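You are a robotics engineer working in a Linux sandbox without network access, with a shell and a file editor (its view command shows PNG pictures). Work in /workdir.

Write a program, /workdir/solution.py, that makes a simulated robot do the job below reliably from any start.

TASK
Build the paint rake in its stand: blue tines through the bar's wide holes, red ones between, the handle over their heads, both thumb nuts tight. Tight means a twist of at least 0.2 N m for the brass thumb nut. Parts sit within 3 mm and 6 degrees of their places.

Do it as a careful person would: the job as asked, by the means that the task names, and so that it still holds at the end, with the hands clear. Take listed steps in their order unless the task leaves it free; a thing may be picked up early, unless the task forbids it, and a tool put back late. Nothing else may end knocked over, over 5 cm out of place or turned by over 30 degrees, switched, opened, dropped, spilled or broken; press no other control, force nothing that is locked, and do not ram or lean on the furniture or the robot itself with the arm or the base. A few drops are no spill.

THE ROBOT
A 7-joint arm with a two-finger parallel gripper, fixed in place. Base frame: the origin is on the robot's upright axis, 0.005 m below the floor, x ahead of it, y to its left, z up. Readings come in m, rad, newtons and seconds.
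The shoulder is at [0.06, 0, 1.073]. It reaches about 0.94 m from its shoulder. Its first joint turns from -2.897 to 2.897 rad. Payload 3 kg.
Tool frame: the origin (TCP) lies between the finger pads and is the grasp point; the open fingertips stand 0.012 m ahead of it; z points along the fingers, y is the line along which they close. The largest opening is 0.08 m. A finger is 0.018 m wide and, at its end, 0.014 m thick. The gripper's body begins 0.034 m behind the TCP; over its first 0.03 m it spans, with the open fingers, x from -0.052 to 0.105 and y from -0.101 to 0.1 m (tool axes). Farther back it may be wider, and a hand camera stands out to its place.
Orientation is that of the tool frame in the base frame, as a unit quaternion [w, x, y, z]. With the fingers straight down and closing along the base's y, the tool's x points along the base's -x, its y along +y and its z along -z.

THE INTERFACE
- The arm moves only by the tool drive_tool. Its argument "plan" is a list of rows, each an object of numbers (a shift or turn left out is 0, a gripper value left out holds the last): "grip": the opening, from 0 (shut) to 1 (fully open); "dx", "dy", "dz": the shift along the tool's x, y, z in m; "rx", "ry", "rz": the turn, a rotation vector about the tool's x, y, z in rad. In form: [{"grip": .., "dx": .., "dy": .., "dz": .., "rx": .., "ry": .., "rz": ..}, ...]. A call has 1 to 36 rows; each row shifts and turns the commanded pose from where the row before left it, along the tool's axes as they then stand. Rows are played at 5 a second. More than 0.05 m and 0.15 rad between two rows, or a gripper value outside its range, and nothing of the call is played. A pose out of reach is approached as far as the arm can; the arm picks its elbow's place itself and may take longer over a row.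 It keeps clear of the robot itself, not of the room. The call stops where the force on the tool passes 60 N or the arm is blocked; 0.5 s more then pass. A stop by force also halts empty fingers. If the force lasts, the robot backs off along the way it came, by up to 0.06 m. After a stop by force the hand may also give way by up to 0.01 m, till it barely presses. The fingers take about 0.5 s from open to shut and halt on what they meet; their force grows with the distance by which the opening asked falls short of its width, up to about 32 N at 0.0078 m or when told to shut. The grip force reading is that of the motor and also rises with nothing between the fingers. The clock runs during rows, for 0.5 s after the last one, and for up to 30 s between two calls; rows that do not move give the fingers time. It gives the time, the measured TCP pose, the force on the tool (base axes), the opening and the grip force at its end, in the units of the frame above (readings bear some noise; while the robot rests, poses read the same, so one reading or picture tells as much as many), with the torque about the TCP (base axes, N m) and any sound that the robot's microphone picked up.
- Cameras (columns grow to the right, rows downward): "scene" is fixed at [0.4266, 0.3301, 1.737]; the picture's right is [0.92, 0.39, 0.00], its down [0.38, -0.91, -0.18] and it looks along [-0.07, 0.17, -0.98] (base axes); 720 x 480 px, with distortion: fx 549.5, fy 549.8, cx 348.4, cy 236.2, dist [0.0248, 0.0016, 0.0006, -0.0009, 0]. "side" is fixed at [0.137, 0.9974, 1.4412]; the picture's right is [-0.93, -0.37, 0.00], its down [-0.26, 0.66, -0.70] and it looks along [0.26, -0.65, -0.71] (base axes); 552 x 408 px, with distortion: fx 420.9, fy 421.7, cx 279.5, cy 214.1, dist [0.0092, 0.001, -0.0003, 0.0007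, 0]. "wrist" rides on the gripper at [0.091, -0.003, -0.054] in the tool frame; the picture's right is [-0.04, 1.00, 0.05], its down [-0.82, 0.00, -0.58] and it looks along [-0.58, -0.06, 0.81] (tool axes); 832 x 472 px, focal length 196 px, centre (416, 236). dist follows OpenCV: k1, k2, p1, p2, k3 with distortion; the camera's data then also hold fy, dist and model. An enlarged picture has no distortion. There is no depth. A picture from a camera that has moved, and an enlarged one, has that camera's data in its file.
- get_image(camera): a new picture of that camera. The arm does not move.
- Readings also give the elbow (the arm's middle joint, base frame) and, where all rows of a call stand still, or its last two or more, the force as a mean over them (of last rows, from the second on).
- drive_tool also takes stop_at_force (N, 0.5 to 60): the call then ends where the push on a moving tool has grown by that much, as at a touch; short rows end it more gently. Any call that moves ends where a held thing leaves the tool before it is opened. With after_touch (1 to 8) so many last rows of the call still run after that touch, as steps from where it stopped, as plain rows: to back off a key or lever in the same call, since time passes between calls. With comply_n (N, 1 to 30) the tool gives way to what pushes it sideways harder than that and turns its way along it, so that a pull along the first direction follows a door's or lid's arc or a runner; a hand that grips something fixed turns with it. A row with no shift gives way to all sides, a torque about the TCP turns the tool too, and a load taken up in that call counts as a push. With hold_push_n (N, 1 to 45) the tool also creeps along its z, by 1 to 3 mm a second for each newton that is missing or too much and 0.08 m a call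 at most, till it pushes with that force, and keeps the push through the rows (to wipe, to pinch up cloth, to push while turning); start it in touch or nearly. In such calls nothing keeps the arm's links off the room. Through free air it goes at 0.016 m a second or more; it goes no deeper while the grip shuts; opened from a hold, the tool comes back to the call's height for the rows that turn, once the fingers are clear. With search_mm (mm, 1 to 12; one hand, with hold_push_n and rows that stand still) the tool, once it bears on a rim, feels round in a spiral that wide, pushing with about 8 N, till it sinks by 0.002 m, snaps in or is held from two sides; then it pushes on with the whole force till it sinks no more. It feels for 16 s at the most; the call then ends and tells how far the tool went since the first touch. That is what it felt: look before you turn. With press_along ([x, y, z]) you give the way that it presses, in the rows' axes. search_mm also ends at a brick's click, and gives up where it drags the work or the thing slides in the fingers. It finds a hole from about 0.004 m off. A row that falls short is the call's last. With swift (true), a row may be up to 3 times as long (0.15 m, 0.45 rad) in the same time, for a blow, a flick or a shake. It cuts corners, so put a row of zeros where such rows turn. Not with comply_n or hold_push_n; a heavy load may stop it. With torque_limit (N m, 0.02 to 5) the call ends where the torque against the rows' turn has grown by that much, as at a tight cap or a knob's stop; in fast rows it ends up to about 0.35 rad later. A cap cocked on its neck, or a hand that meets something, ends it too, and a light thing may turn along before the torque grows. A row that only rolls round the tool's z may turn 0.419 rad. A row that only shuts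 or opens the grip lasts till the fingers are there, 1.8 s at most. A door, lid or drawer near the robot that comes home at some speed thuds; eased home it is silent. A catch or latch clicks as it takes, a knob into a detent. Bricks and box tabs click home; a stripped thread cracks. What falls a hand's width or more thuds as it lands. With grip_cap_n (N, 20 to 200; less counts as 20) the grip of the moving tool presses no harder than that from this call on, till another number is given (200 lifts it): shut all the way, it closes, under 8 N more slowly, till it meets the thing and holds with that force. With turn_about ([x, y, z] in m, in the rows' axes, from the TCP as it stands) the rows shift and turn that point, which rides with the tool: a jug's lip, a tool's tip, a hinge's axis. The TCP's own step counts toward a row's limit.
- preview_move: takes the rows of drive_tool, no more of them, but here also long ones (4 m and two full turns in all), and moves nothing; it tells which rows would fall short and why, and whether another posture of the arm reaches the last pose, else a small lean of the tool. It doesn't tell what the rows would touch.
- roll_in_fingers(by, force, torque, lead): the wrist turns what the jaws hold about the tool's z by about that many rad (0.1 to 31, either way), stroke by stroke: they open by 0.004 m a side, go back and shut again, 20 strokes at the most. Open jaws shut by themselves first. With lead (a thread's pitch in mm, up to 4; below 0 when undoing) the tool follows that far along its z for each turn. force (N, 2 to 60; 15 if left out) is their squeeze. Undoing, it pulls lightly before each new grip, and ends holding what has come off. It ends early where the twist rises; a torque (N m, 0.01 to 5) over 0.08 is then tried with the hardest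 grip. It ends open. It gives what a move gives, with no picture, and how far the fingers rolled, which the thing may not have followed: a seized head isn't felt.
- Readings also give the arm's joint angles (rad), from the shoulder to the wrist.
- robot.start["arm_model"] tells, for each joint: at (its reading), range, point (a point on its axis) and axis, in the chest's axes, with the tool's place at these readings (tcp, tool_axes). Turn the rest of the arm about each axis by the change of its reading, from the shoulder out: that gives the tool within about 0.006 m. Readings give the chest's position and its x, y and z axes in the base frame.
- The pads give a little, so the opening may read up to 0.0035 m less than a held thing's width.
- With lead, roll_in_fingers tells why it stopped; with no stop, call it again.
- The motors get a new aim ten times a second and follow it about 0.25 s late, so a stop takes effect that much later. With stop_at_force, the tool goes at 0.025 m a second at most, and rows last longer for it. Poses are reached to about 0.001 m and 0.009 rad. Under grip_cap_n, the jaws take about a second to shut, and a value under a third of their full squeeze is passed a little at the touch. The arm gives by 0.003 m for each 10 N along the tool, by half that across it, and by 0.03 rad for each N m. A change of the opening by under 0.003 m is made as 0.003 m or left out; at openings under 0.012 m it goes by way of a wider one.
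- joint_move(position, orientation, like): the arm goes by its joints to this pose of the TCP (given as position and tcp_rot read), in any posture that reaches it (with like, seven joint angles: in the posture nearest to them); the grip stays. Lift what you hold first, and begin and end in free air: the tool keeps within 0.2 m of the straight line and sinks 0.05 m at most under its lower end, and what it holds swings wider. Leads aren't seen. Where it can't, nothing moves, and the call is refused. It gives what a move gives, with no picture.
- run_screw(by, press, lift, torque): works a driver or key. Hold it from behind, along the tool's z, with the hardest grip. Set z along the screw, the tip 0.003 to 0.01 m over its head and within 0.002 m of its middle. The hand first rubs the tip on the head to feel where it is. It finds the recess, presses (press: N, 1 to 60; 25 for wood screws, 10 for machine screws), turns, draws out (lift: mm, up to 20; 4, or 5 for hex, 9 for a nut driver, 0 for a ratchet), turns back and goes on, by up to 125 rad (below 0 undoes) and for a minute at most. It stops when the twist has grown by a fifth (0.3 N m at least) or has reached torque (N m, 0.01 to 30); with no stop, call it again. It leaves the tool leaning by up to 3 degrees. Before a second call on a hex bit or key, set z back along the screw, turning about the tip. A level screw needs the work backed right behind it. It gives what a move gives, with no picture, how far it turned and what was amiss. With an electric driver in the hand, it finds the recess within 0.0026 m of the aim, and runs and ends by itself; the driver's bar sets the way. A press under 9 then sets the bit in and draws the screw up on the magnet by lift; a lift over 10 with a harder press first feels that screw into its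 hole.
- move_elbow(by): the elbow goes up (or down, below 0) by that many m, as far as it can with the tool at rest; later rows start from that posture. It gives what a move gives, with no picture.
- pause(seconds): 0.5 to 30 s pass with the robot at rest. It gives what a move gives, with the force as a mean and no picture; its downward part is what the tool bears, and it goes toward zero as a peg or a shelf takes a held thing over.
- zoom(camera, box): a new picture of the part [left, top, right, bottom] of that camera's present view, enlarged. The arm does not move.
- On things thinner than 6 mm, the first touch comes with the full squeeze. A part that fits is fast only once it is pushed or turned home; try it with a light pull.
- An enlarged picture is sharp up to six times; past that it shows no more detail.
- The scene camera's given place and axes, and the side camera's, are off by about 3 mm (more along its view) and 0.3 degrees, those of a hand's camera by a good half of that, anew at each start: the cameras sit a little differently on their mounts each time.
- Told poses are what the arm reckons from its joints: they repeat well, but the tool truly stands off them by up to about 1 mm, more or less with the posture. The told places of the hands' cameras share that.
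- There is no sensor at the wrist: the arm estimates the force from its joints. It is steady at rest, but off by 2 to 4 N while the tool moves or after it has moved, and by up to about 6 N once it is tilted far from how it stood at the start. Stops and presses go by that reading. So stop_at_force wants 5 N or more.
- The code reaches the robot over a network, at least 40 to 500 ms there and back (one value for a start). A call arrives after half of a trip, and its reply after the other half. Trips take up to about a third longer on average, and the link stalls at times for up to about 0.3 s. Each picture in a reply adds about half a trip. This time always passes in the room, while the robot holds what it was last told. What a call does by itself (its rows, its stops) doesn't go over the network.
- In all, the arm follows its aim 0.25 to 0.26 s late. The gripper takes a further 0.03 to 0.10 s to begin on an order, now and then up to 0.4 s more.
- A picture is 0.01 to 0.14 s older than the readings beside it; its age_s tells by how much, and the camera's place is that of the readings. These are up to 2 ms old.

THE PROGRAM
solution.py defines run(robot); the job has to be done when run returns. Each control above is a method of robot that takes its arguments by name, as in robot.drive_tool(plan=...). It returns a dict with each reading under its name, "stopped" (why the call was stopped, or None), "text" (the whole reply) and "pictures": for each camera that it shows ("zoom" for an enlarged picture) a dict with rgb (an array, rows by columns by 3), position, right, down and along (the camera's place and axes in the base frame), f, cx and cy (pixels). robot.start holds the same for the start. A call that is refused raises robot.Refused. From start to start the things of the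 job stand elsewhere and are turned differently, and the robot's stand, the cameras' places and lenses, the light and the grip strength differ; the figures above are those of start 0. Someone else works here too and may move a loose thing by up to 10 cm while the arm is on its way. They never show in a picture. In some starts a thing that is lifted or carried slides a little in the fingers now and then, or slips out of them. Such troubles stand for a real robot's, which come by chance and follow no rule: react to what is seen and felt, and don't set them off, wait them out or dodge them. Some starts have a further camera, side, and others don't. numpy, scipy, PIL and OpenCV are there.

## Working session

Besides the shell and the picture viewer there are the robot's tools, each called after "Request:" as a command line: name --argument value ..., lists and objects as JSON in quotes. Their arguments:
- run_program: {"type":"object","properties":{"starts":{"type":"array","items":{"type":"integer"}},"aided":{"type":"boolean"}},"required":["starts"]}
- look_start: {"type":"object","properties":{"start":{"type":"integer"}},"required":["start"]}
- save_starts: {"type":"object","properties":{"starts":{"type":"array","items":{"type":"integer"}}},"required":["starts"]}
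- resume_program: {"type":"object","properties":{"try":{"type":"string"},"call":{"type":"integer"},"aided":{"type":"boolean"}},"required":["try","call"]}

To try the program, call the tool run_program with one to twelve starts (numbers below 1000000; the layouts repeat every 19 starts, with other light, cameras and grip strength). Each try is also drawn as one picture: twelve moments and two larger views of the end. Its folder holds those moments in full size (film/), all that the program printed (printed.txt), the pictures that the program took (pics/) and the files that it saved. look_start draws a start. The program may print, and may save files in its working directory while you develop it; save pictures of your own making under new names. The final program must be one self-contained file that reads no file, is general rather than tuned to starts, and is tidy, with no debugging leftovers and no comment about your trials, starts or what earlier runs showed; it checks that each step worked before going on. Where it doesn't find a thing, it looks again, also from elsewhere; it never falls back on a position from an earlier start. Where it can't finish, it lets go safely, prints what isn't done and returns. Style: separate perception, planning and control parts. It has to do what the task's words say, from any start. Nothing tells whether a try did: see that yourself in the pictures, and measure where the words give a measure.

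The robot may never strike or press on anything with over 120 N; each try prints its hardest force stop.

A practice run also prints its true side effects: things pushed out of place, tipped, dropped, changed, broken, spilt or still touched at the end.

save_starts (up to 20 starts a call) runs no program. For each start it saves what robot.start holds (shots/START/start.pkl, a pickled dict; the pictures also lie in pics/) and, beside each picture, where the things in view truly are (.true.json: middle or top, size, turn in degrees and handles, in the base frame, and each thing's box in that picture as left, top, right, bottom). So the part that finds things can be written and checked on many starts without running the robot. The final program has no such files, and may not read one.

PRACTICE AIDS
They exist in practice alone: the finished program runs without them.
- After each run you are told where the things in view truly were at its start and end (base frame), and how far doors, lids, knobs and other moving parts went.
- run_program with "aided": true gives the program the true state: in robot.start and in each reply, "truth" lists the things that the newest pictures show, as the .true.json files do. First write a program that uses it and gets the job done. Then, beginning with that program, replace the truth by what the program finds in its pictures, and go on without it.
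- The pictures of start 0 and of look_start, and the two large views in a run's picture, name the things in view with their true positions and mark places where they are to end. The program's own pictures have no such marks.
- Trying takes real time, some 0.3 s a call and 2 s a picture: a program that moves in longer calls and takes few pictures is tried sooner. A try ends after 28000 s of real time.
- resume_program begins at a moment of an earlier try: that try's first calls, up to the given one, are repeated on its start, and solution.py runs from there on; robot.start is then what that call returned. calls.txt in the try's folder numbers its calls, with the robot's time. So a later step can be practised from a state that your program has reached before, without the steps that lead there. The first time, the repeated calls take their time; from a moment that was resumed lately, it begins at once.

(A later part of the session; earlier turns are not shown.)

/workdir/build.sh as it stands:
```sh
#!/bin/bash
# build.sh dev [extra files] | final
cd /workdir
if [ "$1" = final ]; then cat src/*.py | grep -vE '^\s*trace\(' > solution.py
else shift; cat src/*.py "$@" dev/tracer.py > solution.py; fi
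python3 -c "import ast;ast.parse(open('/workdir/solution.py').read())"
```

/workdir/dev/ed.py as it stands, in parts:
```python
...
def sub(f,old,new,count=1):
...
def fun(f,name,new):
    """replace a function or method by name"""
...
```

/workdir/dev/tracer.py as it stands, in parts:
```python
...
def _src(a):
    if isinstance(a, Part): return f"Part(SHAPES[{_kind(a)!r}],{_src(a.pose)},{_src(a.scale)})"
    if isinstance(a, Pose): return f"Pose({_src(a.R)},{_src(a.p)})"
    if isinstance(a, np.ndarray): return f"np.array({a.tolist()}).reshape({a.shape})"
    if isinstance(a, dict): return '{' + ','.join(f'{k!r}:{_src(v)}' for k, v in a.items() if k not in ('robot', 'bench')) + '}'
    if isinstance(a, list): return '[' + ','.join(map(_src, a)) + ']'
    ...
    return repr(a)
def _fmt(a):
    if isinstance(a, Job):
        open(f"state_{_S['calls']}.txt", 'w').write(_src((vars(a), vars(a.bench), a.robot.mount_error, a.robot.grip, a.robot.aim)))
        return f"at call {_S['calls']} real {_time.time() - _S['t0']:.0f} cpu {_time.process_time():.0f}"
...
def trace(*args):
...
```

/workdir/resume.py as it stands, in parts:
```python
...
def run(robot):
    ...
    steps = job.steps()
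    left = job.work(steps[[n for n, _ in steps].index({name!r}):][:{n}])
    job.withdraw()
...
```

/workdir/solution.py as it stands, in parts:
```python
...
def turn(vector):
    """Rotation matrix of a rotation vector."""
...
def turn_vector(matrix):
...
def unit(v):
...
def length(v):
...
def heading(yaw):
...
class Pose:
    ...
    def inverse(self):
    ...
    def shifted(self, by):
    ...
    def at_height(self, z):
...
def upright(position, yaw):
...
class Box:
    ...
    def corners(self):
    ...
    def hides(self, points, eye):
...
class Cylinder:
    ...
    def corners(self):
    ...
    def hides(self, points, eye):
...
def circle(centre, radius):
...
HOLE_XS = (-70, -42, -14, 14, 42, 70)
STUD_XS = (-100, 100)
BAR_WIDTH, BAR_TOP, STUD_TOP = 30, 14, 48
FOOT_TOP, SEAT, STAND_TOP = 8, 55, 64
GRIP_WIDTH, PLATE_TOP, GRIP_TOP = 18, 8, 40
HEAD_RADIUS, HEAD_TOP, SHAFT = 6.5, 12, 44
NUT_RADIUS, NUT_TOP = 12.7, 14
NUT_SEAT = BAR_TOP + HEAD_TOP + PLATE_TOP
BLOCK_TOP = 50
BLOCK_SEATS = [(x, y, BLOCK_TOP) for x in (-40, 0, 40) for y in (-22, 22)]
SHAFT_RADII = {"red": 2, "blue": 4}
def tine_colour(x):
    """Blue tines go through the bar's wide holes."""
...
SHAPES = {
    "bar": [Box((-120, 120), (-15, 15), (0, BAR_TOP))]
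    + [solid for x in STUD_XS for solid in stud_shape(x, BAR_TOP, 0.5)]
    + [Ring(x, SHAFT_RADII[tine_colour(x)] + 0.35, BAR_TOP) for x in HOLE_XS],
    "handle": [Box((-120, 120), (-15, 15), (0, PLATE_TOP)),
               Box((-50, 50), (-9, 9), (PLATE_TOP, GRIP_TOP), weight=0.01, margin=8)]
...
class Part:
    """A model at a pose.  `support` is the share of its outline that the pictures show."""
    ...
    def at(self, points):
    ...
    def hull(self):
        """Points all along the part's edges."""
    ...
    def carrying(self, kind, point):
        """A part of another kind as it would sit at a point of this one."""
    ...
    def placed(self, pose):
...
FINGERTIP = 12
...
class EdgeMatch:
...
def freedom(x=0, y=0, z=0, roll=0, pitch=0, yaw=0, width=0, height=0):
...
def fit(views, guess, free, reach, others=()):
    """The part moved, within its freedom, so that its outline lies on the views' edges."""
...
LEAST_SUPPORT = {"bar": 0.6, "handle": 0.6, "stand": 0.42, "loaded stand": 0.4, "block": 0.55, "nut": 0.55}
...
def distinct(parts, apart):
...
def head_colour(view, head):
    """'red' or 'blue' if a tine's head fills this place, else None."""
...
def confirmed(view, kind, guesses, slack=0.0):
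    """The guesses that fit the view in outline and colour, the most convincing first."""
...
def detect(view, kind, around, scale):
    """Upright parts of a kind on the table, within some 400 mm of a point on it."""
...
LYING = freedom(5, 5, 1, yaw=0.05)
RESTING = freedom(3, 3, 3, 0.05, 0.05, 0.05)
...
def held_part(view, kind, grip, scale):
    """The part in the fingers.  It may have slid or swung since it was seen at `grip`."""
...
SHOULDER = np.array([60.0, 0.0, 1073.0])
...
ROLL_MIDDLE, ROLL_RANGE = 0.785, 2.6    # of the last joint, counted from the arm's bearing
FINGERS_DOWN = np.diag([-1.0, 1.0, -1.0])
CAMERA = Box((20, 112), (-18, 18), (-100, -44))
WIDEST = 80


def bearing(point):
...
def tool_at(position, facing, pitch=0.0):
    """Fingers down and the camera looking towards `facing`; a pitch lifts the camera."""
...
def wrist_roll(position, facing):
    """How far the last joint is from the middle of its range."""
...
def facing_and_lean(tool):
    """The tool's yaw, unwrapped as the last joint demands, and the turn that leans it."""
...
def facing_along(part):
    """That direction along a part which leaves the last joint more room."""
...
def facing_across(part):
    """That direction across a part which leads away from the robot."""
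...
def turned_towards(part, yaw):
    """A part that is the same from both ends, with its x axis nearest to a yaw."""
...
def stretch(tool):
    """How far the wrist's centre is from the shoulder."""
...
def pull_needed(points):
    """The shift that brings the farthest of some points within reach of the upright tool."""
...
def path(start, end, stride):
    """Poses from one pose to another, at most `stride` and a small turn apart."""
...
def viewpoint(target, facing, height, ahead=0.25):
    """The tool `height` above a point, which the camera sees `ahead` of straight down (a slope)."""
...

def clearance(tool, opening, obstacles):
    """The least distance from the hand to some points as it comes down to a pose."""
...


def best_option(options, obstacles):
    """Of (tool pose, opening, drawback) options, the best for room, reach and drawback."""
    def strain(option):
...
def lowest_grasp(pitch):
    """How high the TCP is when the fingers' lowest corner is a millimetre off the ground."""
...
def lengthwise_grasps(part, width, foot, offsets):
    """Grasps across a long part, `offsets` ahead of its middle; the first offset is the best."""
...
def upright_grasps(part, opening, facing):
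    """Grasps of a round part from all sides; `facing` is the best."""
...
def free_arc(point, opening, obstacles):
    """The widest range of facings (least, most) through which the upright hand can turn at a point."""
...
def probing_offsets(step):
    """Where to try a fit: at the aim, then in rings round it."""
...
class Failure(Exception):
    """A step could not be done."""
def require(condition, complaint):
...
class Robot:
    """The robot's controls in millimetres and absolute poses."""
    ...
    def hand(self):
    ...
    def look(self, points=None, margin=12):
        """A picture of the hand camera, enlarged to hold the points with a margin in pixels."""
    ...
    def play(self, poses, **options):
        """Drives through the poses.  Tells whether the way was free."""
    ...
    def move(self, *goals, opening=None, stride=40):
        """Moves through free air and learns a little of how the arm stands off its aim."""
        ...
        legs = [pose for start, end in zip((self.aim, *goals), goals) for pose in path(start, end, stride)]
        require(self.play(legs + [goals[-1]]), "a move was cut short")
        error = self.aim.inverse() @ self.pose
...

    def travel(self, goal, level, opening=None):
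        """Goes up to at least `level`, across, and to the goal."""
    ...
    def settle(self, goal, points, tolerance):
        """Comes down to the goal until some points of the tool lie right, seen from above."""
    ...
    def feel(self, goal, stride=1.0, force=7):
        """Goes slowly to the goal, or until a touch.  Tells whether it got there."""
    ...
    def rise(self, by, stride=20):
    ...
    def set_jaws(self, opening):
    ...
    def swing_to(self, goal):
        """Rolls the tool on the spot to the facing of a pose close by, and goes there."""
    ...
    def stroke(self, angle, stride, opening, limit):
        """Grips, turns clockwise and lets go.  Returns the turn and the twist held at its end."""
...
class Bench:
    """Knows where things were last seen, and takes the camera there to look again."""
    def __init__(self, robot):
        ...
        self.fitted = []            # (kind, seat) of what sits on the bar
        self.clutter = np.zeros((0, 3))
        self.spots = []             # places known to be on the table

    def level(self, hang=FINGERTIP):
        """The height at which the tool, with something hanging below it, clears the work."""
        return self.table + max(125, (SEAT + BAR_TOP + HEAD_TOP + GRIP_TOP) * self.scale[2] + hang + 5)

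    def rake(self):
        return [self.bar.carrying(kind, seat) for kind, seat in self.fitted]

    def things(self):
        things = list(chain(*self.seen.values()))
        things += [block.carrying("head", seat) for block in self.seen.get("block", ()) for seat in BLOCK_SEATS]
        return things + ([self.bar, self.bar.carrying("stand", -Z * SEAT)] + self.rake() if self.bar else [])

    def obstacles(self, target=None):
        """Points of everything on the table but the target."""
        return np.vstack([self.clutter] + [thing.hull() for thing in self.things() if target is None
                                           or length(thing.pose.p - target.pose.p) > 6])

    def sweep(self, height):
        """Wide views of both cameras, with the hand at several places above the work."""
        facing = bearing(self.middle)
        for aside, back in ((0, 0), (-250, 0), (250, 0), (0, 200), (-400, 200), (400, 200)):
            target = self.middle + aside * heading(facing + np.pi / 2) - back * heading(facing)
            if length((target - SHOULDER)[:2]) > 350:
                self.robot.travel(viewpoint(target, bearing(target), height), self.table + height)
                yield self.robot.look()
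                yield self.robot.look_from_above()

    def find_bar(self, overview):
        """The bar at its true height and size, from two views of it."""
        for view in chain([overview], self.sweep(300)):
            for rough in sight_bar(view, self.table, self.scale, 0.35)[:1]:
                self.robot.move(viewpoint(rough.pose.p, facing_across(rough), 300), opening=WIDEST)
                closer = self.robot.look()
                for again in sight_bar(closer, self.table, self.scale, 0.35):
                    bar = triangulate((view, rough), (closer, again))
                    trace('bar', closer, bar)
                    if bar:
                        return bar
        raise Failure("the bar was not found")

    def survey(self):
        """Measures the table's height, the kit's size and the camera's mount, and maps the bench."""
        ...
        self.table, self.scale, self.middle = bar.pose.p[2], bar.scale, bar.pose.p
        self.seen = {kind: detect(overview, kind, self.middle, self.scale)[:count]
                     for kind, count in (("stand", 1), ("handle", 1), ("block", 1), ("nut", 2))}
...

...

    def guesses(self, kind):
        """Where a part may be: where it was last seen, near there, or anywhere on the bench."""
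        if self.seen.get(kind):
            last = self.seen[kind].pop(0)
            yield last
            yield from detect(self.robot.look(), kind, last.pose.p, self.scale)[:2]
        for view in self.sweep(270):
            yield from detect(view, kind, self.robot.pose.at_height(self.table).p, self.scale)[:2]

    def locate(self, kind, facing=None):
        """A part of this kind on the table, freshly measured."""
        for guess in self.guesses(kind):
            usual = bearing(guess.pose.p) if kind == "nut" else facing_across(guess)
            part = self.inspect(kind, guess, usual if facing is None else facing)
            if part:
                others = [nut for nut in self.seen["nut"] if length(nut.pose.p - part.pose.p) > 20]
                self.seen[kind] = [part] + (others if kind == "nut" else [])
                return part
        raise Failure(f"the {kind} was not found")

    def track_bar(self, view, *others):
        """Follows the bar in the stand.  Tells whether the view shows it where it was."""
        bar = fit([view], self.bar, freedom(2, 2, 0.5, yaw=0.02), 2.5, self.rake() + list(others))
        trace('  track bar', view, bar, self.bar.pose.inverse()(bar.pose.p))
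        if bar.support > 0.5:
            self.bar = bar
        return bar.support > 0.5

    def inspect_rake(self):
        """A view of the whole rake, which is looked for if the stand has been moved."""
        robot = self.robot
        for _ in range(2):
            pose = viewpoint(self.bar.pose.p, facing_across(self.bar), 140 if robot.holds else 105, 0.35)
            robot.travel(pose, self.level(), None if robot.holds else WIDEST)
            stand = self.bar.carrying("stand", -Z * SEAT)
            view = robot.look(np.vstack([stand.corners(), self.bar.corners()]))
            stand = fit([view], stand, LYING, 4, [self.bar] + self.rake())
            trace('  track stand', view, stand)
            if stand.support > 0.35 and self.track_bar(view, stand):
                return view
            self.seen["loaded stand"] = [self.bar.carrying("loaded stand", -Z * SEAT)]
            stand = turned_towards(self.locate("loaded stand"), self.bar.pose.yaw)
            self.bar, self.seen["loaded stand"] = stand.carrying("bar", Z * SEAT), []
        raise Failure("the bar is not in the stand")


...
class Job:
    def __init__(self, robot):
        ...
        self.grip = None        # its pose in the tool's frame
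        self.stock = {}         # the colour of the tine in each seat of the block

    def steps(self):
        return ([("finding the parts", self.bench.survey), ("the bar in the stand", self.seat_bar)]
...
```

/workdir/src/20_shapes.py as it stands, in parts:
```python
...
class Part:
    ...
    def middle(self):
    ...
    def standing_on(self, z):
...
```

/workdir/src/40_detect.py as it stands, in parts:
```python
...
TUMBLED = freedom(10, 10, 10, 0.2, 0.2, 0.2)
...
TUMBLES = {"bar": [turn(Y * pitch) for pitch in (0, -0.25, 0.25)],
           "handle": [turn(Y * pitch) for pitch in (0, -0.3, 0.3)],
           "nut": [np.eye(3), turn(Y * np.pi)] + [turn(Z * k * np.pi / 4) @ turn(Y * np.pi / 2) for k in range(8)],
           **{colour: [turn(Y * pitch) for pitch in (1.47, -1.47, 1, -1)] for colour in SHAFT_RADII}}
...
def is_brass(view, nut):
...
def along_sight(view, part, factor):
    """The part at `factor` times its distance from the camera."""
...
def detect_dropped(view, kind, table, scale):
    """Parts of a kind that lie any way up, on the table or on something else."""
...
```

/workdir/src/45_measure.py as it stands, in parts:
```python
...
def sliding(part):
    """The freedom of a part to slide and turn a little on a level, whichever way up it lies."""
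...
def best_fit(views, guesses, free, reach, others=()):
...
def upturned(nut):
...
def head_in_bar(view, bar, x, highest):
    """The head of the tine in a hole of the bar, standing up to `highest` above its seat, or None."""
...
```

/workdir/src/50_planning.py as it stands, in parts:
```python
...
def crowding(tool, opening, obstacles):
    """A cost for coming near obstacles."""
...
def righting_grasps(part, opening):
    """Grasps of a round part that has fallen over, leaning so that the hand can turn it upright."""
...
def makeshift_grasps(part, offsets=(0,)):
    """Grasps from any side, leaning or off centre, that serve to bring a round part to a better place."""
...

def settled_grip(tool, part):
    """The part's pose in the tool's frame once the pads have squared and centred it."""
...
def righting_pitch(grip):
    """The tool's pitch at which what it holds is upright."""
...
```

```bash
cd /workdir && cat > /tmp/e.py <<'E'
exec(open('/workdir/dev/ed.py').read())
sub('50','''def settled_grip(''','''def parking_options(load, pitch, opening, spots, obstacles):
    """Poses that put a load, given in the tool's frame, on the table where it is easy to take again."""
    crowd, options = KDTree(obstacles[:, :2]), []
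    for spot, facing in product(spots, np.radians(np.arange(0, 360, 15))):
        tool = tool_at(spot, facing, pitch)
        tool = tool.shifted(Z * max(spot[2] - load.placed(tool @ load.pose).foot, lowest_grasp(pitch) - 1))
        part = load.placed(tool @ load.pose)
        room = crowd.query(part.hull()[:, :2])[0].min()
        drawback = max(70 - room, 0.1 * (room - 70)) + max(stretch(tool_at(spot, 0)) - 650, 0)
        if part.pose.tilt > 0.5:
            again = righting_grasps(part, opening)[0][0]
            drawback += strain(again) + crowding(again, opening, obstacles)
        options.append((tool, opening, drawback))
    return options


def settled_grip(''')
sub('60','''"a move was cut short")''','''f"a move was cut short: {self.reply['stopped']}")''')
sub('60','''        require(self.play(legs + [goals[-1]]), f"a move was cut short: {self.reply['stopped']}")
''','''        if not self.play(legs + [goals[-1]]):
            raise Failure(f"a move was cut short ({self.reply['stopped']})")
''')
# ---------------- bench
sub('65','''        self.clutter = np.zeros((0, 3))
''','''        self.stock = {}             # the colour of the tine in each seat of the block
        self.clutter = np.zeros((0, 3))
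''')
fun('65','level','''
    def level(self, hang=FINGERTIP):
        """The height at which the tool, with something hanging below it, clears the work."""
        near = self.clutter[np.linalg.norm((self.clutter - self.middle)[:, :2], axis=1) < 250]
        return near[:, 2].max(initial=self.table + (SEAT + BAR_TOP + HEAD_TOP + GRIP_TOP) * self.scale[2]) + hang + 5
''')
sub('65','''for block in self.seen.get("block", ()) for seat in BLOCK_SEATS]''','''for block in self.seen.get("block", ())
                   for seat in BLOCK_SEATS if self.stock.get(seat, True)]''')
fun('65','obstacles','''
    def obstacles(self, target=None):
        """Points of everything on the table, or of all that the hand could meet on its way to a target."""
        if target is None:
            return np.vstack([self.clutter] + [thing.hull() for thing in self.things()])
        points = np.vstack([self.clutter] + [thing.hull() for thing in self.things()
                                             if length(thing.pose.p - target.pose.p) > 8])
        return points[points[:, 2] > target.foot + 2]

    def note(self, kind, part):
        """Keeps in mind where a part has been seen, put or lost."""
        others = [nut for nut in self.seen["nut"] if length(nut.middle - part.middle) > 20] if kind == "nut" else []
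        self.seen[kind] = [part] + others

    def vacate(self, kind, part):
        """Keeps in mind that a part has been picked up."""
        self.seen[kind] = self.seen.get(kind, [])[1:]
        if kind in ("bar", "handle") and part.foot < self.table + 3 and part.pose.tilt < 0.05:
            self.spots += [spot + share * (self.middle - spot) for share in (0, 0.15, 0.3)
                           for spot in part.at([(x, 0, 0) for x in range(-105, 106, 35)])]

    def look_at(self, points, facing, height, ahead=0.25, margin=12):
        """Takes the camera above some points and returns a view of them."""
        robot, target = self.robot, np.append(points[:, :2].mean(0), points[:, 2].min())
        level = self.level(SHAFT * self.scale[2] if robot.holds else FINGERTIP)
        pose = viewpoint(target, facing, max(height, level - target[2]), ahead)
        robot.travel(pose, level, None if robot.holds else WIDEST)
        return robot.look(points, margin)
''')
sub('65','''        self.seen = {kind: detect(''','''        self.seen, self.clutter = {}, np.zeros((0, 3))
        self.seen = {kind: detect(''')
sub('65','''        self.seen, self.clutter = {}, np.zeros((0, 3))
''','''        self.clutter = np.zeros((0, 3))
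''')
fun('65','inspect','''
    def candidates(self, view, kind):
        """Loose parts of a kind in a view, the likeliest first."""
        standing = detect(view, kind, self.robot.pose.at_height(self.table).p, self.scale)
        dropped = [replace(part, support=part.support - 0.1)
                   for part in detect_dropped(view, kind, self.table, self.scale)]
        parts = distinct(sorted(standing + dropped, key=lambda part: -part.support), 18)
        trace('  candidates', kind, view, *parts)
        return [part for part in parts if not self.is_fitted(view, part)]

    def is_fitted(self, view, part):
        """Whether what a view shows there is one of the parts already on the rake."""
        return any(other.shape is part.shape and other.hides(along_sight(view, part, 2).middle[None], view.camera.p)[0]
                   for other in self.rake())

    def inspect(self, kind, guess, facing):
        """Looks closely at the place where a part was seen.  Returns the part, or None."""
        view = self.look_at(guess.corners(), facing, 165, 0.6 if kind == "nut" else 0.25, 30)
        found = confirmed(view, kind, [guess, upturned(guess)] if kind == "nut" else [guess])
        if not found or found[0].support < (0.8 if kind in TUMBLES else 0.7):
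            found = self.candidates(view, kind) or found
        trace('inspect', kind, view, *(found or [None, guess]))
        if not found:
            return None
        views, part = [view], found[0]
        if part.pose.tilt > 0.001 or abs(part.foot - self.table) > 3:
            views.append(self.look_at(part.corners(), facing + 1.2, 165, 0.5, 30))
            part = best_fit(views, [along_sight(view, part, factor) for factor in np.linspace(0.91, 1.09, 7)], TUMBLED, 3)
            trace('  two views', view, part, part.foot - self.table)
            trace('  two views', views[1], part)
            if part.support < LEAST_SUPPORT[kind] or part.foot < self.table - 5:
                return None
            part = part.standing_on(self.table) if part.foot < self.table + 2.5 else part
            if part.pose.tilt > (0.12 if kind == "nut" else 0.02):
                return part
        return fit(views, part.placed(upright(part.pose.p, part.pose.yaw)), LYING, 2)

    def search(self, point):
        """Views of the table round a point, from all sides."""
        for turned in (0, np.pi, np.pi / 2, -np.pi / 2):
            yield self.look_at(circle(np.append(point[:2], self.table), 190)[0], bearing(point) + turned, 240, 0.4)
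''')
fun('65','guesses','''
    def guesses(self, kind):
        """Where a part may be: where it was last seen, near there, or anywhere on the bench."""
        views, tried = self.sweep(270), []
        if self.seen.get(kind):
            last = self.seen[kind].pop(0)
            yield last
            views = chain(self.search(last.pose.p), views)
        for view in views:
            fresh = [part for part in self.candidates(view, kind) if sum(length(part.middle - p) < 15 for p in tried) < 2]
            tried += [part.middle for part in fresh[:3]]
            yield from fresh[:3]
''')
fun('65','locate','''
    def locate(self, kind, facing=None):
        """A loose part of this kind, freshly measured."""
        for guess in self.guesses(kind):
            usual = bearing(guess.pose.p) if kind in ("nut", *SHAFT_RADII) else facing_across(guess)
            part = self.inspect(kind, guess, usual if facing is None else facing)
            if part:
                self.note(kind, part)
                self.clutter = self.clutter[KDTree(part.hull()[:, :2]).query(self.clutter[:, :2])[0] > 20]
                return part
        raise Failure(f"the {kind}{' tine' * (kind in SHAFT_RADII)} was not found")

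    def take_stock(self):
        """Sees which tines stand in the block."""
        block = self.locate("block", self.bar.pose.yaw)
        view = self.robot.look(block.corners())
        self.stock = {seat: head_colour(view, block.carrying("head", seat)) for seat in BLOCK_SEATS}
        trace('stock', view, block, list(self.stock.values()))
''')
fun('65','inspect_rake','''
    def inspect_rake(self):
        """A view of the whole rake, which is looked for if the stand has been moved."""
        for _ in range(2):
            stand = self.bar.carrying("stand", -Z * SEAT)
            view = self.look_at(np.vstack([stand.corners(), self.bar.corners()]), facing_across(stand), 160, 0.27)
            stand = fit([view], stand, LYING, 4, [self.bar] + self.rake())
            trace('  track stand', view, stand)
            if stand.support > 0.35 and self.track_bar(view, stand):
                return view
            self.seen["loaded stand"] = [self.bar.carrying("loaded stand", -Z * SEAT)]
            stand = turned_towards(self.locate("loaded stand"), self.bar.pose.yaw)
            self.bar, self.seen["loaded stand"] = stand.carrying("bar", Z * SEAT), []
        raise Failure("the bar is not in the stand")
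''')
sub('65','''        if self.seen.get(kind):
            last''','''        if self.seen.get(kind):
            last''')
E
python3 /tmp/e.py
cat > src/70_job.py <<'E'
# =============================================================================
# Control: the job
# =============================================================================

ATTEMPTS = 6
TWIST_ASKED, TWIST_AIMED = 0.2, 0.28    # N m
THREAD_PITCH = 1.0


class Job:
    def __init__(self, robot):
        self.robot = robot
        self.bench = Bench(robot)
        self.troubles = (Failure, robot.api.Refused, ValueError)
        self.load = None        # the kind of part in the fingers
        self.grip = None        # its pose in the tool's frame
        self.again = False      # whether the present step has gone wrong before

    def steps(self):
        return ([("finding the parts", self.bench.survey), ("the bar in the stand", self.seat_bar)]
                + [(f"tine {number} ({tine_colour(x)})", partial(self.set_tine, x))
                   for number, x in enumerate(HOLE_XS[::-1], 1)]
                + [("the handle", self.lay_handle),
                   ("the first nut", partial(self.start_nut, STUD_XS[0], 1.0)),
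                   ("the second nut", partial(self.start_nut, STUD_XS[1], 0.4)),
                   ("tightening the nuts", self.tighten_nuts)])

    def work(self, steps):
        """Does the steps in order.  Returns those that are not done."""
        for index, (name, step) in enumerate(steps):
            trace('STEP', name, self)
            for attempt in range(ATTEMPTS):
                self.again = attempt > 0
                try:
                    step()
                    break
                except self.troubles as trouble:
                    print(f"{name}: {trouble}")
                    trace('TROUBLE', name, trouble)
                    self.back_off()
                    trace('AGAIN', name, self)
            else:
                return steps[index:]
        return []

    def back_off(self):
        """Draws the hand up out of the work, and notes where a part was lost."""
        robot, bench = self.robot, self.bench
        robot.play([robot.aim] * 6)
        if self.load and not robot.holds:
            lost = self.held(robot.pose)
            bench.note(self.load, lost.placed(upright(lost.pose.p, lost.pose.yaw)).standing_on(bench.table))
            self.load = None
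        elif robot.holds and not self.load:
            self.release()
        robot.play(path(robot.aim, robot.aim.at_height(max(self.level(), robot.aim.p[2])), 15))

    def withdraw(self):
        """Puts down what the hand still holds and takes it well clear of the work."""
        try:
            if self.load:
                self.set_down()
        except self.troubles:
            self.robot.feel(self.robot.aim.at_height(self.bench.table), stride=4)
            self.release()
        clear = self.robot.aim.at_height(max(self.bench.table + 260, self.robot.aim.p[2]))
        self.robot.play(path(self.robot.aim, clear, 25))

    # ---- handling ----------------------------------------------------------

    def held(self, tool):
        return Part(SHAPES[self.load], tool @ self.grip, self.bench.scale)

    def level(self, *goals):
        """The height at which the hand and its load clear the work, turned as now or as at the goals."""
        hangs = [FINGERTIP]
        for tool in (self.robot.aim, *goals):
            hangs.append(tool.p[2] - tool(CAMERA.corners())[:, 2].min())
            hangs.append(tool.p[2] - self.held(tool).foot - 10 * (self.load != "nut") if self.load else 0)
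        return self.bench.level(max(hangs))

    def go(self, goal, opening=None):
        self.robot.travel(goal, self.level(goal), opening)

    def pick(self, kind, part, options):
        """Takes a part by the best of some grasps, after a last look at it."""
        robot, bench = self.robot, self.bench
        grasp, opening = best_option(options, bench.obstacles(part))
        self.go(grasp.shifted(Z * 28), opening)
        view = robot.look(part.corners())
        seen = fit([view], part, sliding(part), 3)
        trace('  last look', view, seen, seen.pose.p - part.pose.p)
        require(seen.support > 0.5 and (kind not in SHAFT_RADII or head_colour(view, seen) == kind),
                "the part is no longer where it was")
        grasp = seen.pose @ part.pose.inverse() @ grasp if kind in ("bar", "handle") else grasp.shifted(
            (seen.middle - part.middle) * [1, 1, 0])
        above = grasp.shifted(Z * 18)
        reached = robot.play(path(robot.aim, above, 4) + path(above, grasp, 4), stop_at_force=8)
        require(reached or robot.pose.p[2] < grasp.p[2] + 2, "something is in the fingers' way")
        robot.set_jaws(0)
        width = {"bar": BAR_WIDTH, "handle": GRIP_WIDTH, "nut": 2 * NUT_RADIUS}.get(kind, 2 * HEAD_RADIUS)
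        if not robot.holds or part.pose.tilt < 0.5 and abs(robot.opening - width * bench.scale[1]) > 3:
            robot.set_jaws(opening)
            raise Failure("the fingers missed the part")
        self.load, self.grip = kind, settled_grip(robot.pose, seen)
        bench.vacate(kind, seen)

    def release(self):
        self.robot.set_jaws(self.robot.opening + 12)
        self.load = None

    def look_at_load(self, points=None):
        """Measures how the part sits in the fingers.  Returns the view and the part."""
        robot = self.robot
        require(robot.holds, "the part slipped out of the fingers")
        view = robot.look(None if points is None else np.vstack([self.held(robot.pose).corners(), points]))
        part = held_part(view, self.load, self.grip, self.bench.scale)
        trace('  in hand', view, part, self.grip.p, (view.hand.pose.inverse() @ part.pose).p, np.degrees(turn_vector((view.hand.pose.inverse() @ part.pose).R @ FINGERS_DOWN)))
        if part.support > 0.45:
            self.grip = view.hand.pose.inverse() @ part.pose
        return view, self.held(view.hand.pose)

    def set_down(self, pitch=None):
        """Puts what the hand holds on a free place of the table, well within reach."""
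        robot, bench = self.robot, self.bench
        pitch = np.clip(np.arcsin(robot.aim.R[2, 0]) if pitch is None else pitch, LEAST_PITCH, MOST_PITCH)
        require(bench.spots, "no free place is known")
        options = parking_options(self.held(Pose()), pitch, robot.opening + 12, bench.spots, bench.obstacles())
        facing = facing_and_lean(robot.aim)[0]
        goal, _ = best_option([(tool, opening, drawback + abs(facing_and_lean(tool)[0] - facing))
                               for tool, opening, drawback in options], bench.obstacles())
        self.go(goal.shifted(Z * 14))
        robot.feel(goal.shifted(-Z * 1.5), stride=2)
        require(robot.holds, "the part slipped out of the fingers")
        bench.note(self.load, self.held(robot.pose).standing_on(bench.table))
        self.release()
        robot.play([robot.aim] * 4)
        robot.rise(30, stride=10)

    def place_long_part(self, seat, headroom, find_seat):
        """Brings the bar or the handle down on its seat, which is measured from beside it."""
        robot = self.robot
        for offset in probing_offsets(0.9)[:7]:
            seat = turned_towards(seat, self.held(robot.pose).pose.yaw)
            if abs(wrist_roll(seat.pose.p, seat.pose.yaw)) > ROLL_RANGE:
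                seat = turned_towards(seat, seat.pose.yaw + np.pi)
            beside = (seat.pose @ self.grip.inverse()).shifted(Z * (headroom + 15) - 55 * heading(facing_across(seat)))
            robot.travel(beside, max(beside.p[2], robot.aim.p[2] + 30 * self.again))
            seat = turned_towards(find_seat(*self.look_at_load()), seat.pose.yaw)
            goal = (seat.pose @ self.grip.inverse()).shifted(offset)
            robot.move(goal.shifted(Z * (headroom + 15)))
            robot.settle(goal.shifted(Z * (headroom + 3)), self.grip([(-110, 0, 0), (110, 0, 0)]), 0.45)
            robot.feel(goal.shifted(-Z * 4), stride=1.5)
            trace('  down', robot.pose.p - goal.p)
            _, part = self.look_at_load()
            if np.abs((part.corners() - seat.corners())[:, 2]).max() < 3.5:
                return seat
            robot.move(robot.aim.at_height(goal.p[2] + headroom + 20), stride=10)
        raise Failure("the part does not go down on its seat")

    # ---- the bar -----------------------------------------------------------

    def seat_bar(self):
        robot, bench = self.robot, self.bench

        def find_seat(view, bar):
            stand = fit([view], bench.seen["stand"][0], LYING, 3, [bar])
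            trace('  stand again', view, stand, stand.pose.p - bench.seen["stand"][0].pose.p)
            require(stand.support > 0.4, "the stand is no longer where it was")
            bench.note("stand", stand)
            return stand.carrying("bar", Z * SEAT)

        if bench.bar:
            bench.seen.update(bar=[bench.bar], stand=[bench.bar.carrying("stand", -Z * SEAT).standing_on(bench.table)])
            bench.bar = None
        if self.again:
            bench.locate("stand", facing_along(self.held(robot.pose)) if self.load else None)
        if not self.load:
            bar = bench.locate("bar", facing_along(bench.seen["stand"][0]))
            self.pick("bar", bar, lengthwise_grasps(bar, BAR_WIDTH, 0.5, [0, *range(-60, 61, 5)]))
        headroom = (STAND_TOP - SEAT) * bench.scale[2]
        seat = self.place_long_part(bench.seen["stand"][0].carrying("bar", Z * SEAT), headroom, find_seat)
        pull = pull_needed(seat.at([(x, 0, NUT_SEAT + FINGERTIP) for x in STUD_XS]))
        if pull.any():
            robot.feel(robot.aim.shifted(pull), stride=0.4, force=40)
        seat = self.held(robot.pose)
        self.release()
        bench.bar, bench.seen["stand"] = seat.placed(upright(seat.pose.p, seat.pose.yaw)), []
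        bar = fit([bench.inspect_rake()], bench.bar, RESTING, 3)
        trace('bar seated', bar, bar.pose.p[2] - bench.table - SEAT * bench.scale[2])
        require(np.abs(bar.at([(x, 0, -SEAT) for x in STUD_XS])[:, 2] - bench.table).max() < 3.5,
                "the bar lies on the stand's rim")

    # ---- the tines ---------------------------------------------------------

    def draw_tine(self, colour):
        """Draws a tine out of the block, which is first pulled nearer if it is out of reach."""
        robot, bench = self.robot, self.bench
        heads = {seat: bench.seen["block"][0].carrying("head", seat) for seat in BLOCK_SEATS if bench.stock[seat]}
        seats = sorted(heads, key=lambda seat: length(heads[seat].pose.p - SHOULDER))
        pull = pull_needed([head.pose.p + Z * FINGERTIP for head in heads.values()])
        if pull.any():
            self.pick(bench.stock[seats[0]], heads[seats[0]], makeshift_grasps(heads[seats[0]]))
            robot.feel(robot.aim.shifted(pull + 8 * unit(pull)), stride=0.5, force=25)
            self.release()
            raise Failure("the block was out of reach and has been drawn nearer")
        seat = next(seat for seat in seats if bench.stock[seat] == colour)
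        self.pick(colour, heads[seat], upright_grasps(heads[seat], 24, bench.bar.pose.yaw))
        bench.stock[seat] = None
        self.grip = Pose(FINGERS_DOWN, self.grip.p * Z)
        robot.rise(SHAFT * bench.scale[2] + 8)

    def gather_tine(self, colour):
        """Picks up a tine that has fallen, so that the leaning hand can hold it upright."""
        for _ in range(4):
            tine = self.bench.locate(colour)
            self.pick(colour, tine, righting_grasps(tine.carrying("head", (0, 0, 0)), 28) + makeshift_grasps(tine))
            if abs(righting_pitch(self.grip)) < 0.9 and length(self.grip(Z * HEAD_TOP / 2)) < 14:
                return
            self.set_down()
        raise Failure("the fallen tine cannot be taken by its head")

    def fetch_tine(self, x):
        bench, colour = self.bench, tine_colour(x)
        if self.again or colour not in bench.stock.values():
            bench.take_stock()
        left = list(bench.stock.values()).count(colour)
        wanted = sum(tine_colour(hole) == colour for hole in HOLE_XS if hole <= x)
        if not left or left < wanted and bench.seen.get(colour):
            self.gather_tine(colour)
        else:
            self.draw_tine(colour)

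    def insert_tine(self, x):
        """Feels the tine into its hole: all the way, or half way if the hand has to lean."""
        robot, bench = self.robot, self.bench
        shaft, yaw = Z * SHAFT * bench.scale[2], bench.bar.pose.yaw
        leaning = abs(righting_pitch(self.grip)) > 0.35
        end = shaft / 2 if leaning else -Z * 1.5

        def seated(facing):
            return upright(bench.bar.at((x, 0, BAR_TOP)), facing) @ self.grip.inverse()

        if leaning:
            options = [(seated(facing).shifted(end), 30, 0) for facing in np.radians(np.arange(0, 360, 10))]
            yaw = (best_option(options, bench.obstacles())[0] @ self.grip).yaw
        self.go(seated(yaw).shifted(shaft + Z * 12))
        for offset in [np.zeros(3)] + probing_offsets(2.0):
            view, tine = self.look_at_load(bench.bar.at([(x - 35, y, BAR_TOP) for y in (-20, 20)]))
            require(leaning or bench.track_bar(view, tine), "the stand is no longer where it was")
            goal = seated(yaw)
            robot.settle(goal.shifted(shaft + Z * 2 + offset), self.grip([-shaft]), 0.5)
            robot.feel(goal.shifted(shaft - Z * 10 + offset))
            if robot.pose.p[2] < (goal.p + shaft)[2] - 5:
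                robot.feel(goal.shifted(shaft - Z * 14 + leaning * offset), stride=2, force=12)
                robot.feel(goal.shifted(end + leaning * offset), stride=3, force=12)
                trace('  tine down', robot.pose.p - goal.p)
                if leaning or robot.pose.p[2] < goal.p[2] + 15:
                    return
            robot.move(robot.aim.at_height((goal.p + shaft)[2] + 12), stride=10)
        raise Failure("the tine does not go into its hole")

    def press_home(self, x):
        """Presses down a tine that stands high in this hole.  Tells whether one sits there afterwards."""
        robot, bench = self.robot, self.bench
        for _ in range(3):
            head = head_in_bar(bench.inspect_rake(), bench.bar, x, SHAFT - 8)
            seat = bench.bar.at((x, 0, BAR_TOP))
            if head is None or head.pose.p[2] < seat[2] + 2:
                return head is not None
            touching = tool_at(head.at(Z * HEAD_TOP) + Z * FINGERTIP, bench.bar.pose.yaw)
            self.go(touching.shifted(Z * 10), 0)
            robot.feel(touching.shifted(seat - head.pose.p - Z * 2), stride=2, force=12)
        raise Failure("the tine sticks in its hole")

    def set_tine(self, x):
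        robot, bench = self.robot, self.bench
        if self.load:
            bench.inspect_rake()
        if self.load or not (self.again and self.press_home(x)):
            if not self.load:
                self.fetch_tine(x)
            self.insert_tine(x)
            self.release()
            robot.rise(30)
            seat = bench.bar.carrying("head", (x, 0, BAR_TOP))
            head = head_in_bar(robot.look(seat.corners(), 25), bench.bar, x, 0)
            require(head and head.support > 0.7 and head.pose.p[2] < seat.pose.p[2] + 1.5 or self.press_home(x),
                    "the tine is not in its hole")
        bench.seen[tine_colour(x)] = []
        bench.fitted.append(("head", (x, 0, BAR_TOP)))

    # ---- the handle --------------------------------------------------------

    def handle_is_on(self):
        view, seat = self.bench.inspect_rake(), self.bench.bar.carrying("handle", HANDLE_SEAT)
        handle = fit([view], seat, RESTING, 3, [self.bench.bar])
        trace('handle seated', view, handle, seat.pose.inverse()(handle.pose.p))
        return handle.support > 0.55 and np.abs(handle.corners() - seat.corners()).max() < 3

    def lay_handle(self):
        bench = self.bench

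        def find_seat(view, handle):
            require(bench.track_bar(view, handle), "the stand is no longer where it was")
            return bench.bar.carrying("handle", HANDLE_SEAT)

        if ("handle", HANDLE_SEAT) in bench.fitted:
            bench.note("handle", bench.bar.carrying(*bench.fitted.pop()))
        bench.inspect_rake()
        if not self.load:
            handle = bench.locate("handle")
            self.pick("handle", handle, lengthwise_grasps(handle, GRIP_WIDTH, 16, [-15, -25, 0, 15]))
        headroom = (STUD_TOP - HANDLE_SEAT[2]) * bench.scale[2]
        self.place_long_part(bench.bar.carrying("handle", HANDLE_SEAT), headroom, find_seat)
        self.release()
        bench.fitted.append(("handle", HANDLE_SEAT))
        require(self.handle_is_on(), "the handle does not lie on the tines' heads")

    # ---- the nuts ----------------------------------------------------------

    def round_nut(self, gap):
        """The opening that leaves a gap on each side of a nut."""
        return 2 * (NUT_RADIUS * self.bench.scale[0] + gap)

    def fetch_nut(self, facing):
        """Takes a nut upright, after bringing it nearer or turning it collar down if need be."""
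        for _ in range(6):
            nut = self.bench.locate("nut")
            fallen = nut.pose.tilt > 0.1
            options = righting_grasps(nut, self.round_nut(7)) if fallen else upright_grasps(nut, self.round_nut(7), facing)
            self.pick("nut", nut, options + makeshift_grasps(nut, (0,) if fallen else (0, -10, 10, -20, 20)))
            if abs(righting_pitch(self.grip)) < 0.05 and abs(self.grip.R[1, 2]) < 0.1:
                self.grip = Pose(FINGERS_DOWN, self.grip.p * Z)
                return
            self.set_down(righting_pitch(self.grip))
        raise Failure("the nut cannot be taken upright")

    def slip_on_nut(self, x):
        """Lowers the nut over its stud until it meets the thread, and gives it a first turn."""
        robot, bench = self.robot, self.bench
        stud, views = bench.bar.carrying("stud", (x, 0, 0)), []
        least, most = self.arc_round(bench.bar.carrying("nut", (x, 0, NUT_SEAT)))
        facing = np.clip(facing_across(bench.bar) + 0.6, min(least + 1.5, most), most)
        for yaw in (max(facing - 1.2, least), facing):
            self.go(upright(stud.at(Z * STUD_TOP) + Z * 22, yaw) @ self.grip.inverse())
            views.append(self.look_at_load(stud.corners())[0])
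        found = fit(views, stud, freedom(2, 2, 1), 2.5)
        trace('  stud', views[0], found, found.pose.p - stud.pose.p)
        trace('  stud', views[1], found)
        require(found.support > 0.4, "the stand is no longer where it was")
        for offset in probing_offsets(1.1):
            goal = upright(found.at(Z * STUD_TOP) + offset, facing) @ self.grip.inverse()
            robot.settle(goal.shifted(Z * 3), self.grip([(0, 0, 0)]), 0.35)
            robot.feel(goal.shifted(-Z * 17))
            trace('  nut down', robot.pose.p - goal.p)
            if robot.holds and robot.pose.p[2] < goal.p[2] - 5:
                bench.bar = bench.bar.placed(bench.bar.pose.shifted((found.pose.p - stud.pose.p) * [1, 1, 0]))
                nut, self.load = self.held(robot.pose), None
                robot.stroke(min(1.5, facing - least), 0.2, self.round_nut(4), 0.35)
                return self.nut_on_stud(nut.placed(upright(nut.pose.p, 0)), (0, -4, 4))
            robot.move(goal.shifted(Z * 8))
            self.look_at_load(stud.corners())
        raise Failure("the nut does not go over its stud")

    def arc_round(self, nut):
        return free_arc(nut.pose.p + Z * NUT_GRASP, self.round_nut(4), self.bench.obstacles(nut))

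    def nut_on_stud(self, guess, rises=(0, -3, 3)):
        """The nut on a stud as the camera sees it from where it is, or None."""
        guesses = [guess.placed(guess.pose.shifted(Z * rise)) for rise in rises]
        view = self.robot.look(np.vstack([nut.corners() for nut in guesses]), 15)
        nut = best_fit([view], guesses, freedom(1.5, 1.5, 3), 3)
        trace('  nut on stud', view, nut, 'gap', self.bench.bar.pose.inverse()(nut.pose.p)[2] - NUT_SEAT * nut.scale[2], view.hand.pose.inverse()(nut.pose.p))
        return nut if nut.support > 0.65 and is_brass(view, nut) else None

    def reach_nut(self, x):
        """Lowers the open fingers round the nut on a stud.  Returns the nut, or None if there is none."""
        seat = self.bench.bar.carrying("nut", (x, 0, NUT_SEAT))
        facing = np.clip(facing_across(self.bench.bar) + 1.0, *self.arc_round(seat))
        self.go(tool_at(seat.pose.p + Z * 42, facing), self.round_nut(4))
        nut = self.nut_on_stud(seat, (0, 3, 6, 9))
        if nut:
            require(self.robot.feel(tool_at(nut.pose.p + Z * NUT_GRASP, facing), stride=4, force=9),
                    "something is in the fingers' way")
        return nut

    def turn_nut(self, nut, angle, stride=0.41, limit=0.35):
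        """One stroke on a nut between the open fingers.  Returns the nut and the twist reached."""
        least, most = self.arc_round(nut)
        angle = min(angle, most - least)
        facing = np.clip(facing_and_lean(self.robot.aim)[0], least + angle, most)
        self.robot.swing_to(tool_at(nut.pose.p + Z * NUT_GRASP, facing))
        turned, twist = self.robot.stroke(angle, stride, self.round_nut(4), limit)
        return nut.placed(nut.pose.shifted(-Z * THREAD_PITCH * turned / (2 * np.pi))), twist

    def start_nut(self, x, slack):
        """Runs a nut down to `slack` above the handle, which one tight nut alone would lever up."""
        bench, nut = self.bench, None
        if self.again:
            bench.inspect_rake()
            nut = None if self.load else self.reach_nut(x)
        if not nut:
            if not self.load:
                self.fetch_nut(facing_across(bench.bar))
            nut = self.slip_on_nut(x)
        for _ in range(5):
            require(nut, "the nut is not on its stud")
            goal = bench.bar.at((x, 0, NUT_SEAT))[2] + slack
            if nut.pose.p[2] < goal + 0.3:
                bench.fitted.append(("nut", (x, 0, NUT_SEAT)))
                return
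            goal = max(goal, nut.pose.p[2] - 2.9)
            for _ in range(12):
                if nut.pose.p[2] > goal + 0.1:
                    nut, twist = self.turn_nut(nut, 2 * np.pi * (nut.pose.p[2] - goal) / THREAD_PITCH)
            nut = self.nut_on_stud(nut)
        raise Failure("the nut does not run down its thread")

    def tighten_nut(self, x):
        """Turns a nut until it resists.  Returns the twists measured after each stroke."""
        nut, twists = self.reach_nut(x), []
        require(nut, "a nut is not on its stud")
        while len(twists) < 20 and max(twists, default=0) < TWIST_AIMED and sum(t > TWIST_ASKED for t in twists) < 4:
            nut, twist = self.turn_nut(nut, 1.2 if twists and twists[-1] < 0.1 else 0.5, 0.12, 0.6)
            twists.append(twist)
        trace('tightened', x, np.array(twists), self.nut_on_stud(nut))
        return twists

    def tighten_nuts(self):
        """Tightens the nuts in turn until both are found tight as they stand."""
        if self.again:
            self.bench.inspect_rake()
        tight = 0
        for visit in range(8):
            twists = self.tighten_nut(STUD_XS[visit % 2])
            tight = tight + 1 if max(twists[:2]) >= TWIST_ASKED else 0
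            if tight >= 2:
                require(self.handle_is_on(), "the handle does not lie on the tines' heads")
                return
        raise Failure("the nuts do not stay tight")


def run(robot):
    job = Job(Robot(robot))
    left = job.work(job.steps())
    job.withdraw()
    print("Not done: " + ", ".join(name for name, _ in left) if left else "The rake is built and both nuts are tight.")
E
cat > /tmp/e.py <<'E'
exec(open('/workdir/dev/ed.py').read())
sub('20','''NUT_SEAT = BAR_TOP + HEAD_TOP + PLATE_TOP
''','''HANDLE_SEAT, NUT_SEAT = (0, 0, BAR_TOP + HEAD_TOP), BAR_TOP + HEAD_TOP + PLATE_TOP
''')
sub('50','''WIDEST = 80
''','''WIDEST = 80
NUT_GRASP = FINGERTIP + 2.5             # the TCP's height above a nut's foot while it is turned
''')
s=open('/workdir/dev/tracer.py').read()
s=s.replace("('robot', 'bench')","('robot', 'bench', 'troubles')")
s=s.replace("def _fmt(a):\n","def _fmt(a):\n    if isinstance(a, ValueError): return _tb.format_exc()\n")
open('/workdir/dev/tracer.py','w').write(s)
s=open('/workdir/resume.py').read()
s=s.replace("""m=re.search(r'^STEP (%s.*?) at call (\\d+)'%re.escape(sys.argv[2]),open(d+'/log.txt').read(),re.M)
name,call=m.group(1),int(m.group(2))""","""a=sys.argv[2]
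m=re.search(r'^(STEP|AGAIN) (.*?) at call (%s) '%a if a.isdigit() else r'^(STEP) (%s.*?) at call (\\d+)'%re.escape(a),open(d+'/log.txt').read(),re.M)
again,name,call=m.group(1)=='AGAIN',m.group(2),int(m.group(3))""")
s=s.replace("""    left = job.work(steps[[n for n, _ in steps].index({name!r}):][:{n}])""","""    steps = steps[[n for n, _ in steps].index({name!r}):][:{n}]
    first = steps[0][1]
    def step():
        job.again = job.again or {again}
        first()
    left = job.work([({name!r}, step)] + steps[1:])""")
open('/workdir/resume.py','w').write(s)
E
python3 /tmp/e.py; ./build.sh dev; cat dev/det.py | head -30; python3 -m pyflakes solution.py 2>&1 | head
```

```text
exec(open('/workdir/dev/tools.py').read())
cam=sys.argv[1];slack=float(sys.argv[3])
for kind in sys.argv[2].split(','):
    good=[];bad=[];miss=[];errs=[];t0=time.time()
    for s in range(59):
        st=pickle.load(open(f'shots/{s}/start.pkl','rb'));T=truth(s)
        v=make_view(st['pictures'][cam],hand_model(tool_of(st),80))
        sd=true_parts(T,'stand')[0]
        tp=[p.pose.p for p in true_parts(T,kind)] if kind!='block' else [np.mean([p.pose.p for p in true_parts(T,'head')],0)]
        D=detect(v,kind,true_parts(T,"bar")[0].pose.p,sd.scale)[:2 if kind=="nut" else 1]
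        for d in D:
            e=min(length((d.pose.p-p)[:2]) for p in tp)
            if e<14: good.append(d.support);errs.append(e)
            else: bad.append((s,round(float(d.support),2),round(e)))
        for p in tp:
            if not any(length((d.pose.p-p)[:2])<14 for d in D): miss.append(s)
    print(kind,'t',round((time.time()-t0)/59,2),'support',np.percentile(good,[0,10,50,100]),'err',np.percentile(errs,[50,100]),'miss',miss,'bad',bad)
python3.13: No module named pyflakes
```

```bash
cd /workdir && python3 dev/det.py scene nut,block 0
```

```text
nut t 0.42 support [0.73 0.95 0.96 1.  ] err [ 3.25 10.64] miss [29] bad []
block t 0.44 support [0.61 0.73 0.9  1.  ] err [ 3.97 11.12] miss [7, 12, 32, 42, 51] bad []
```

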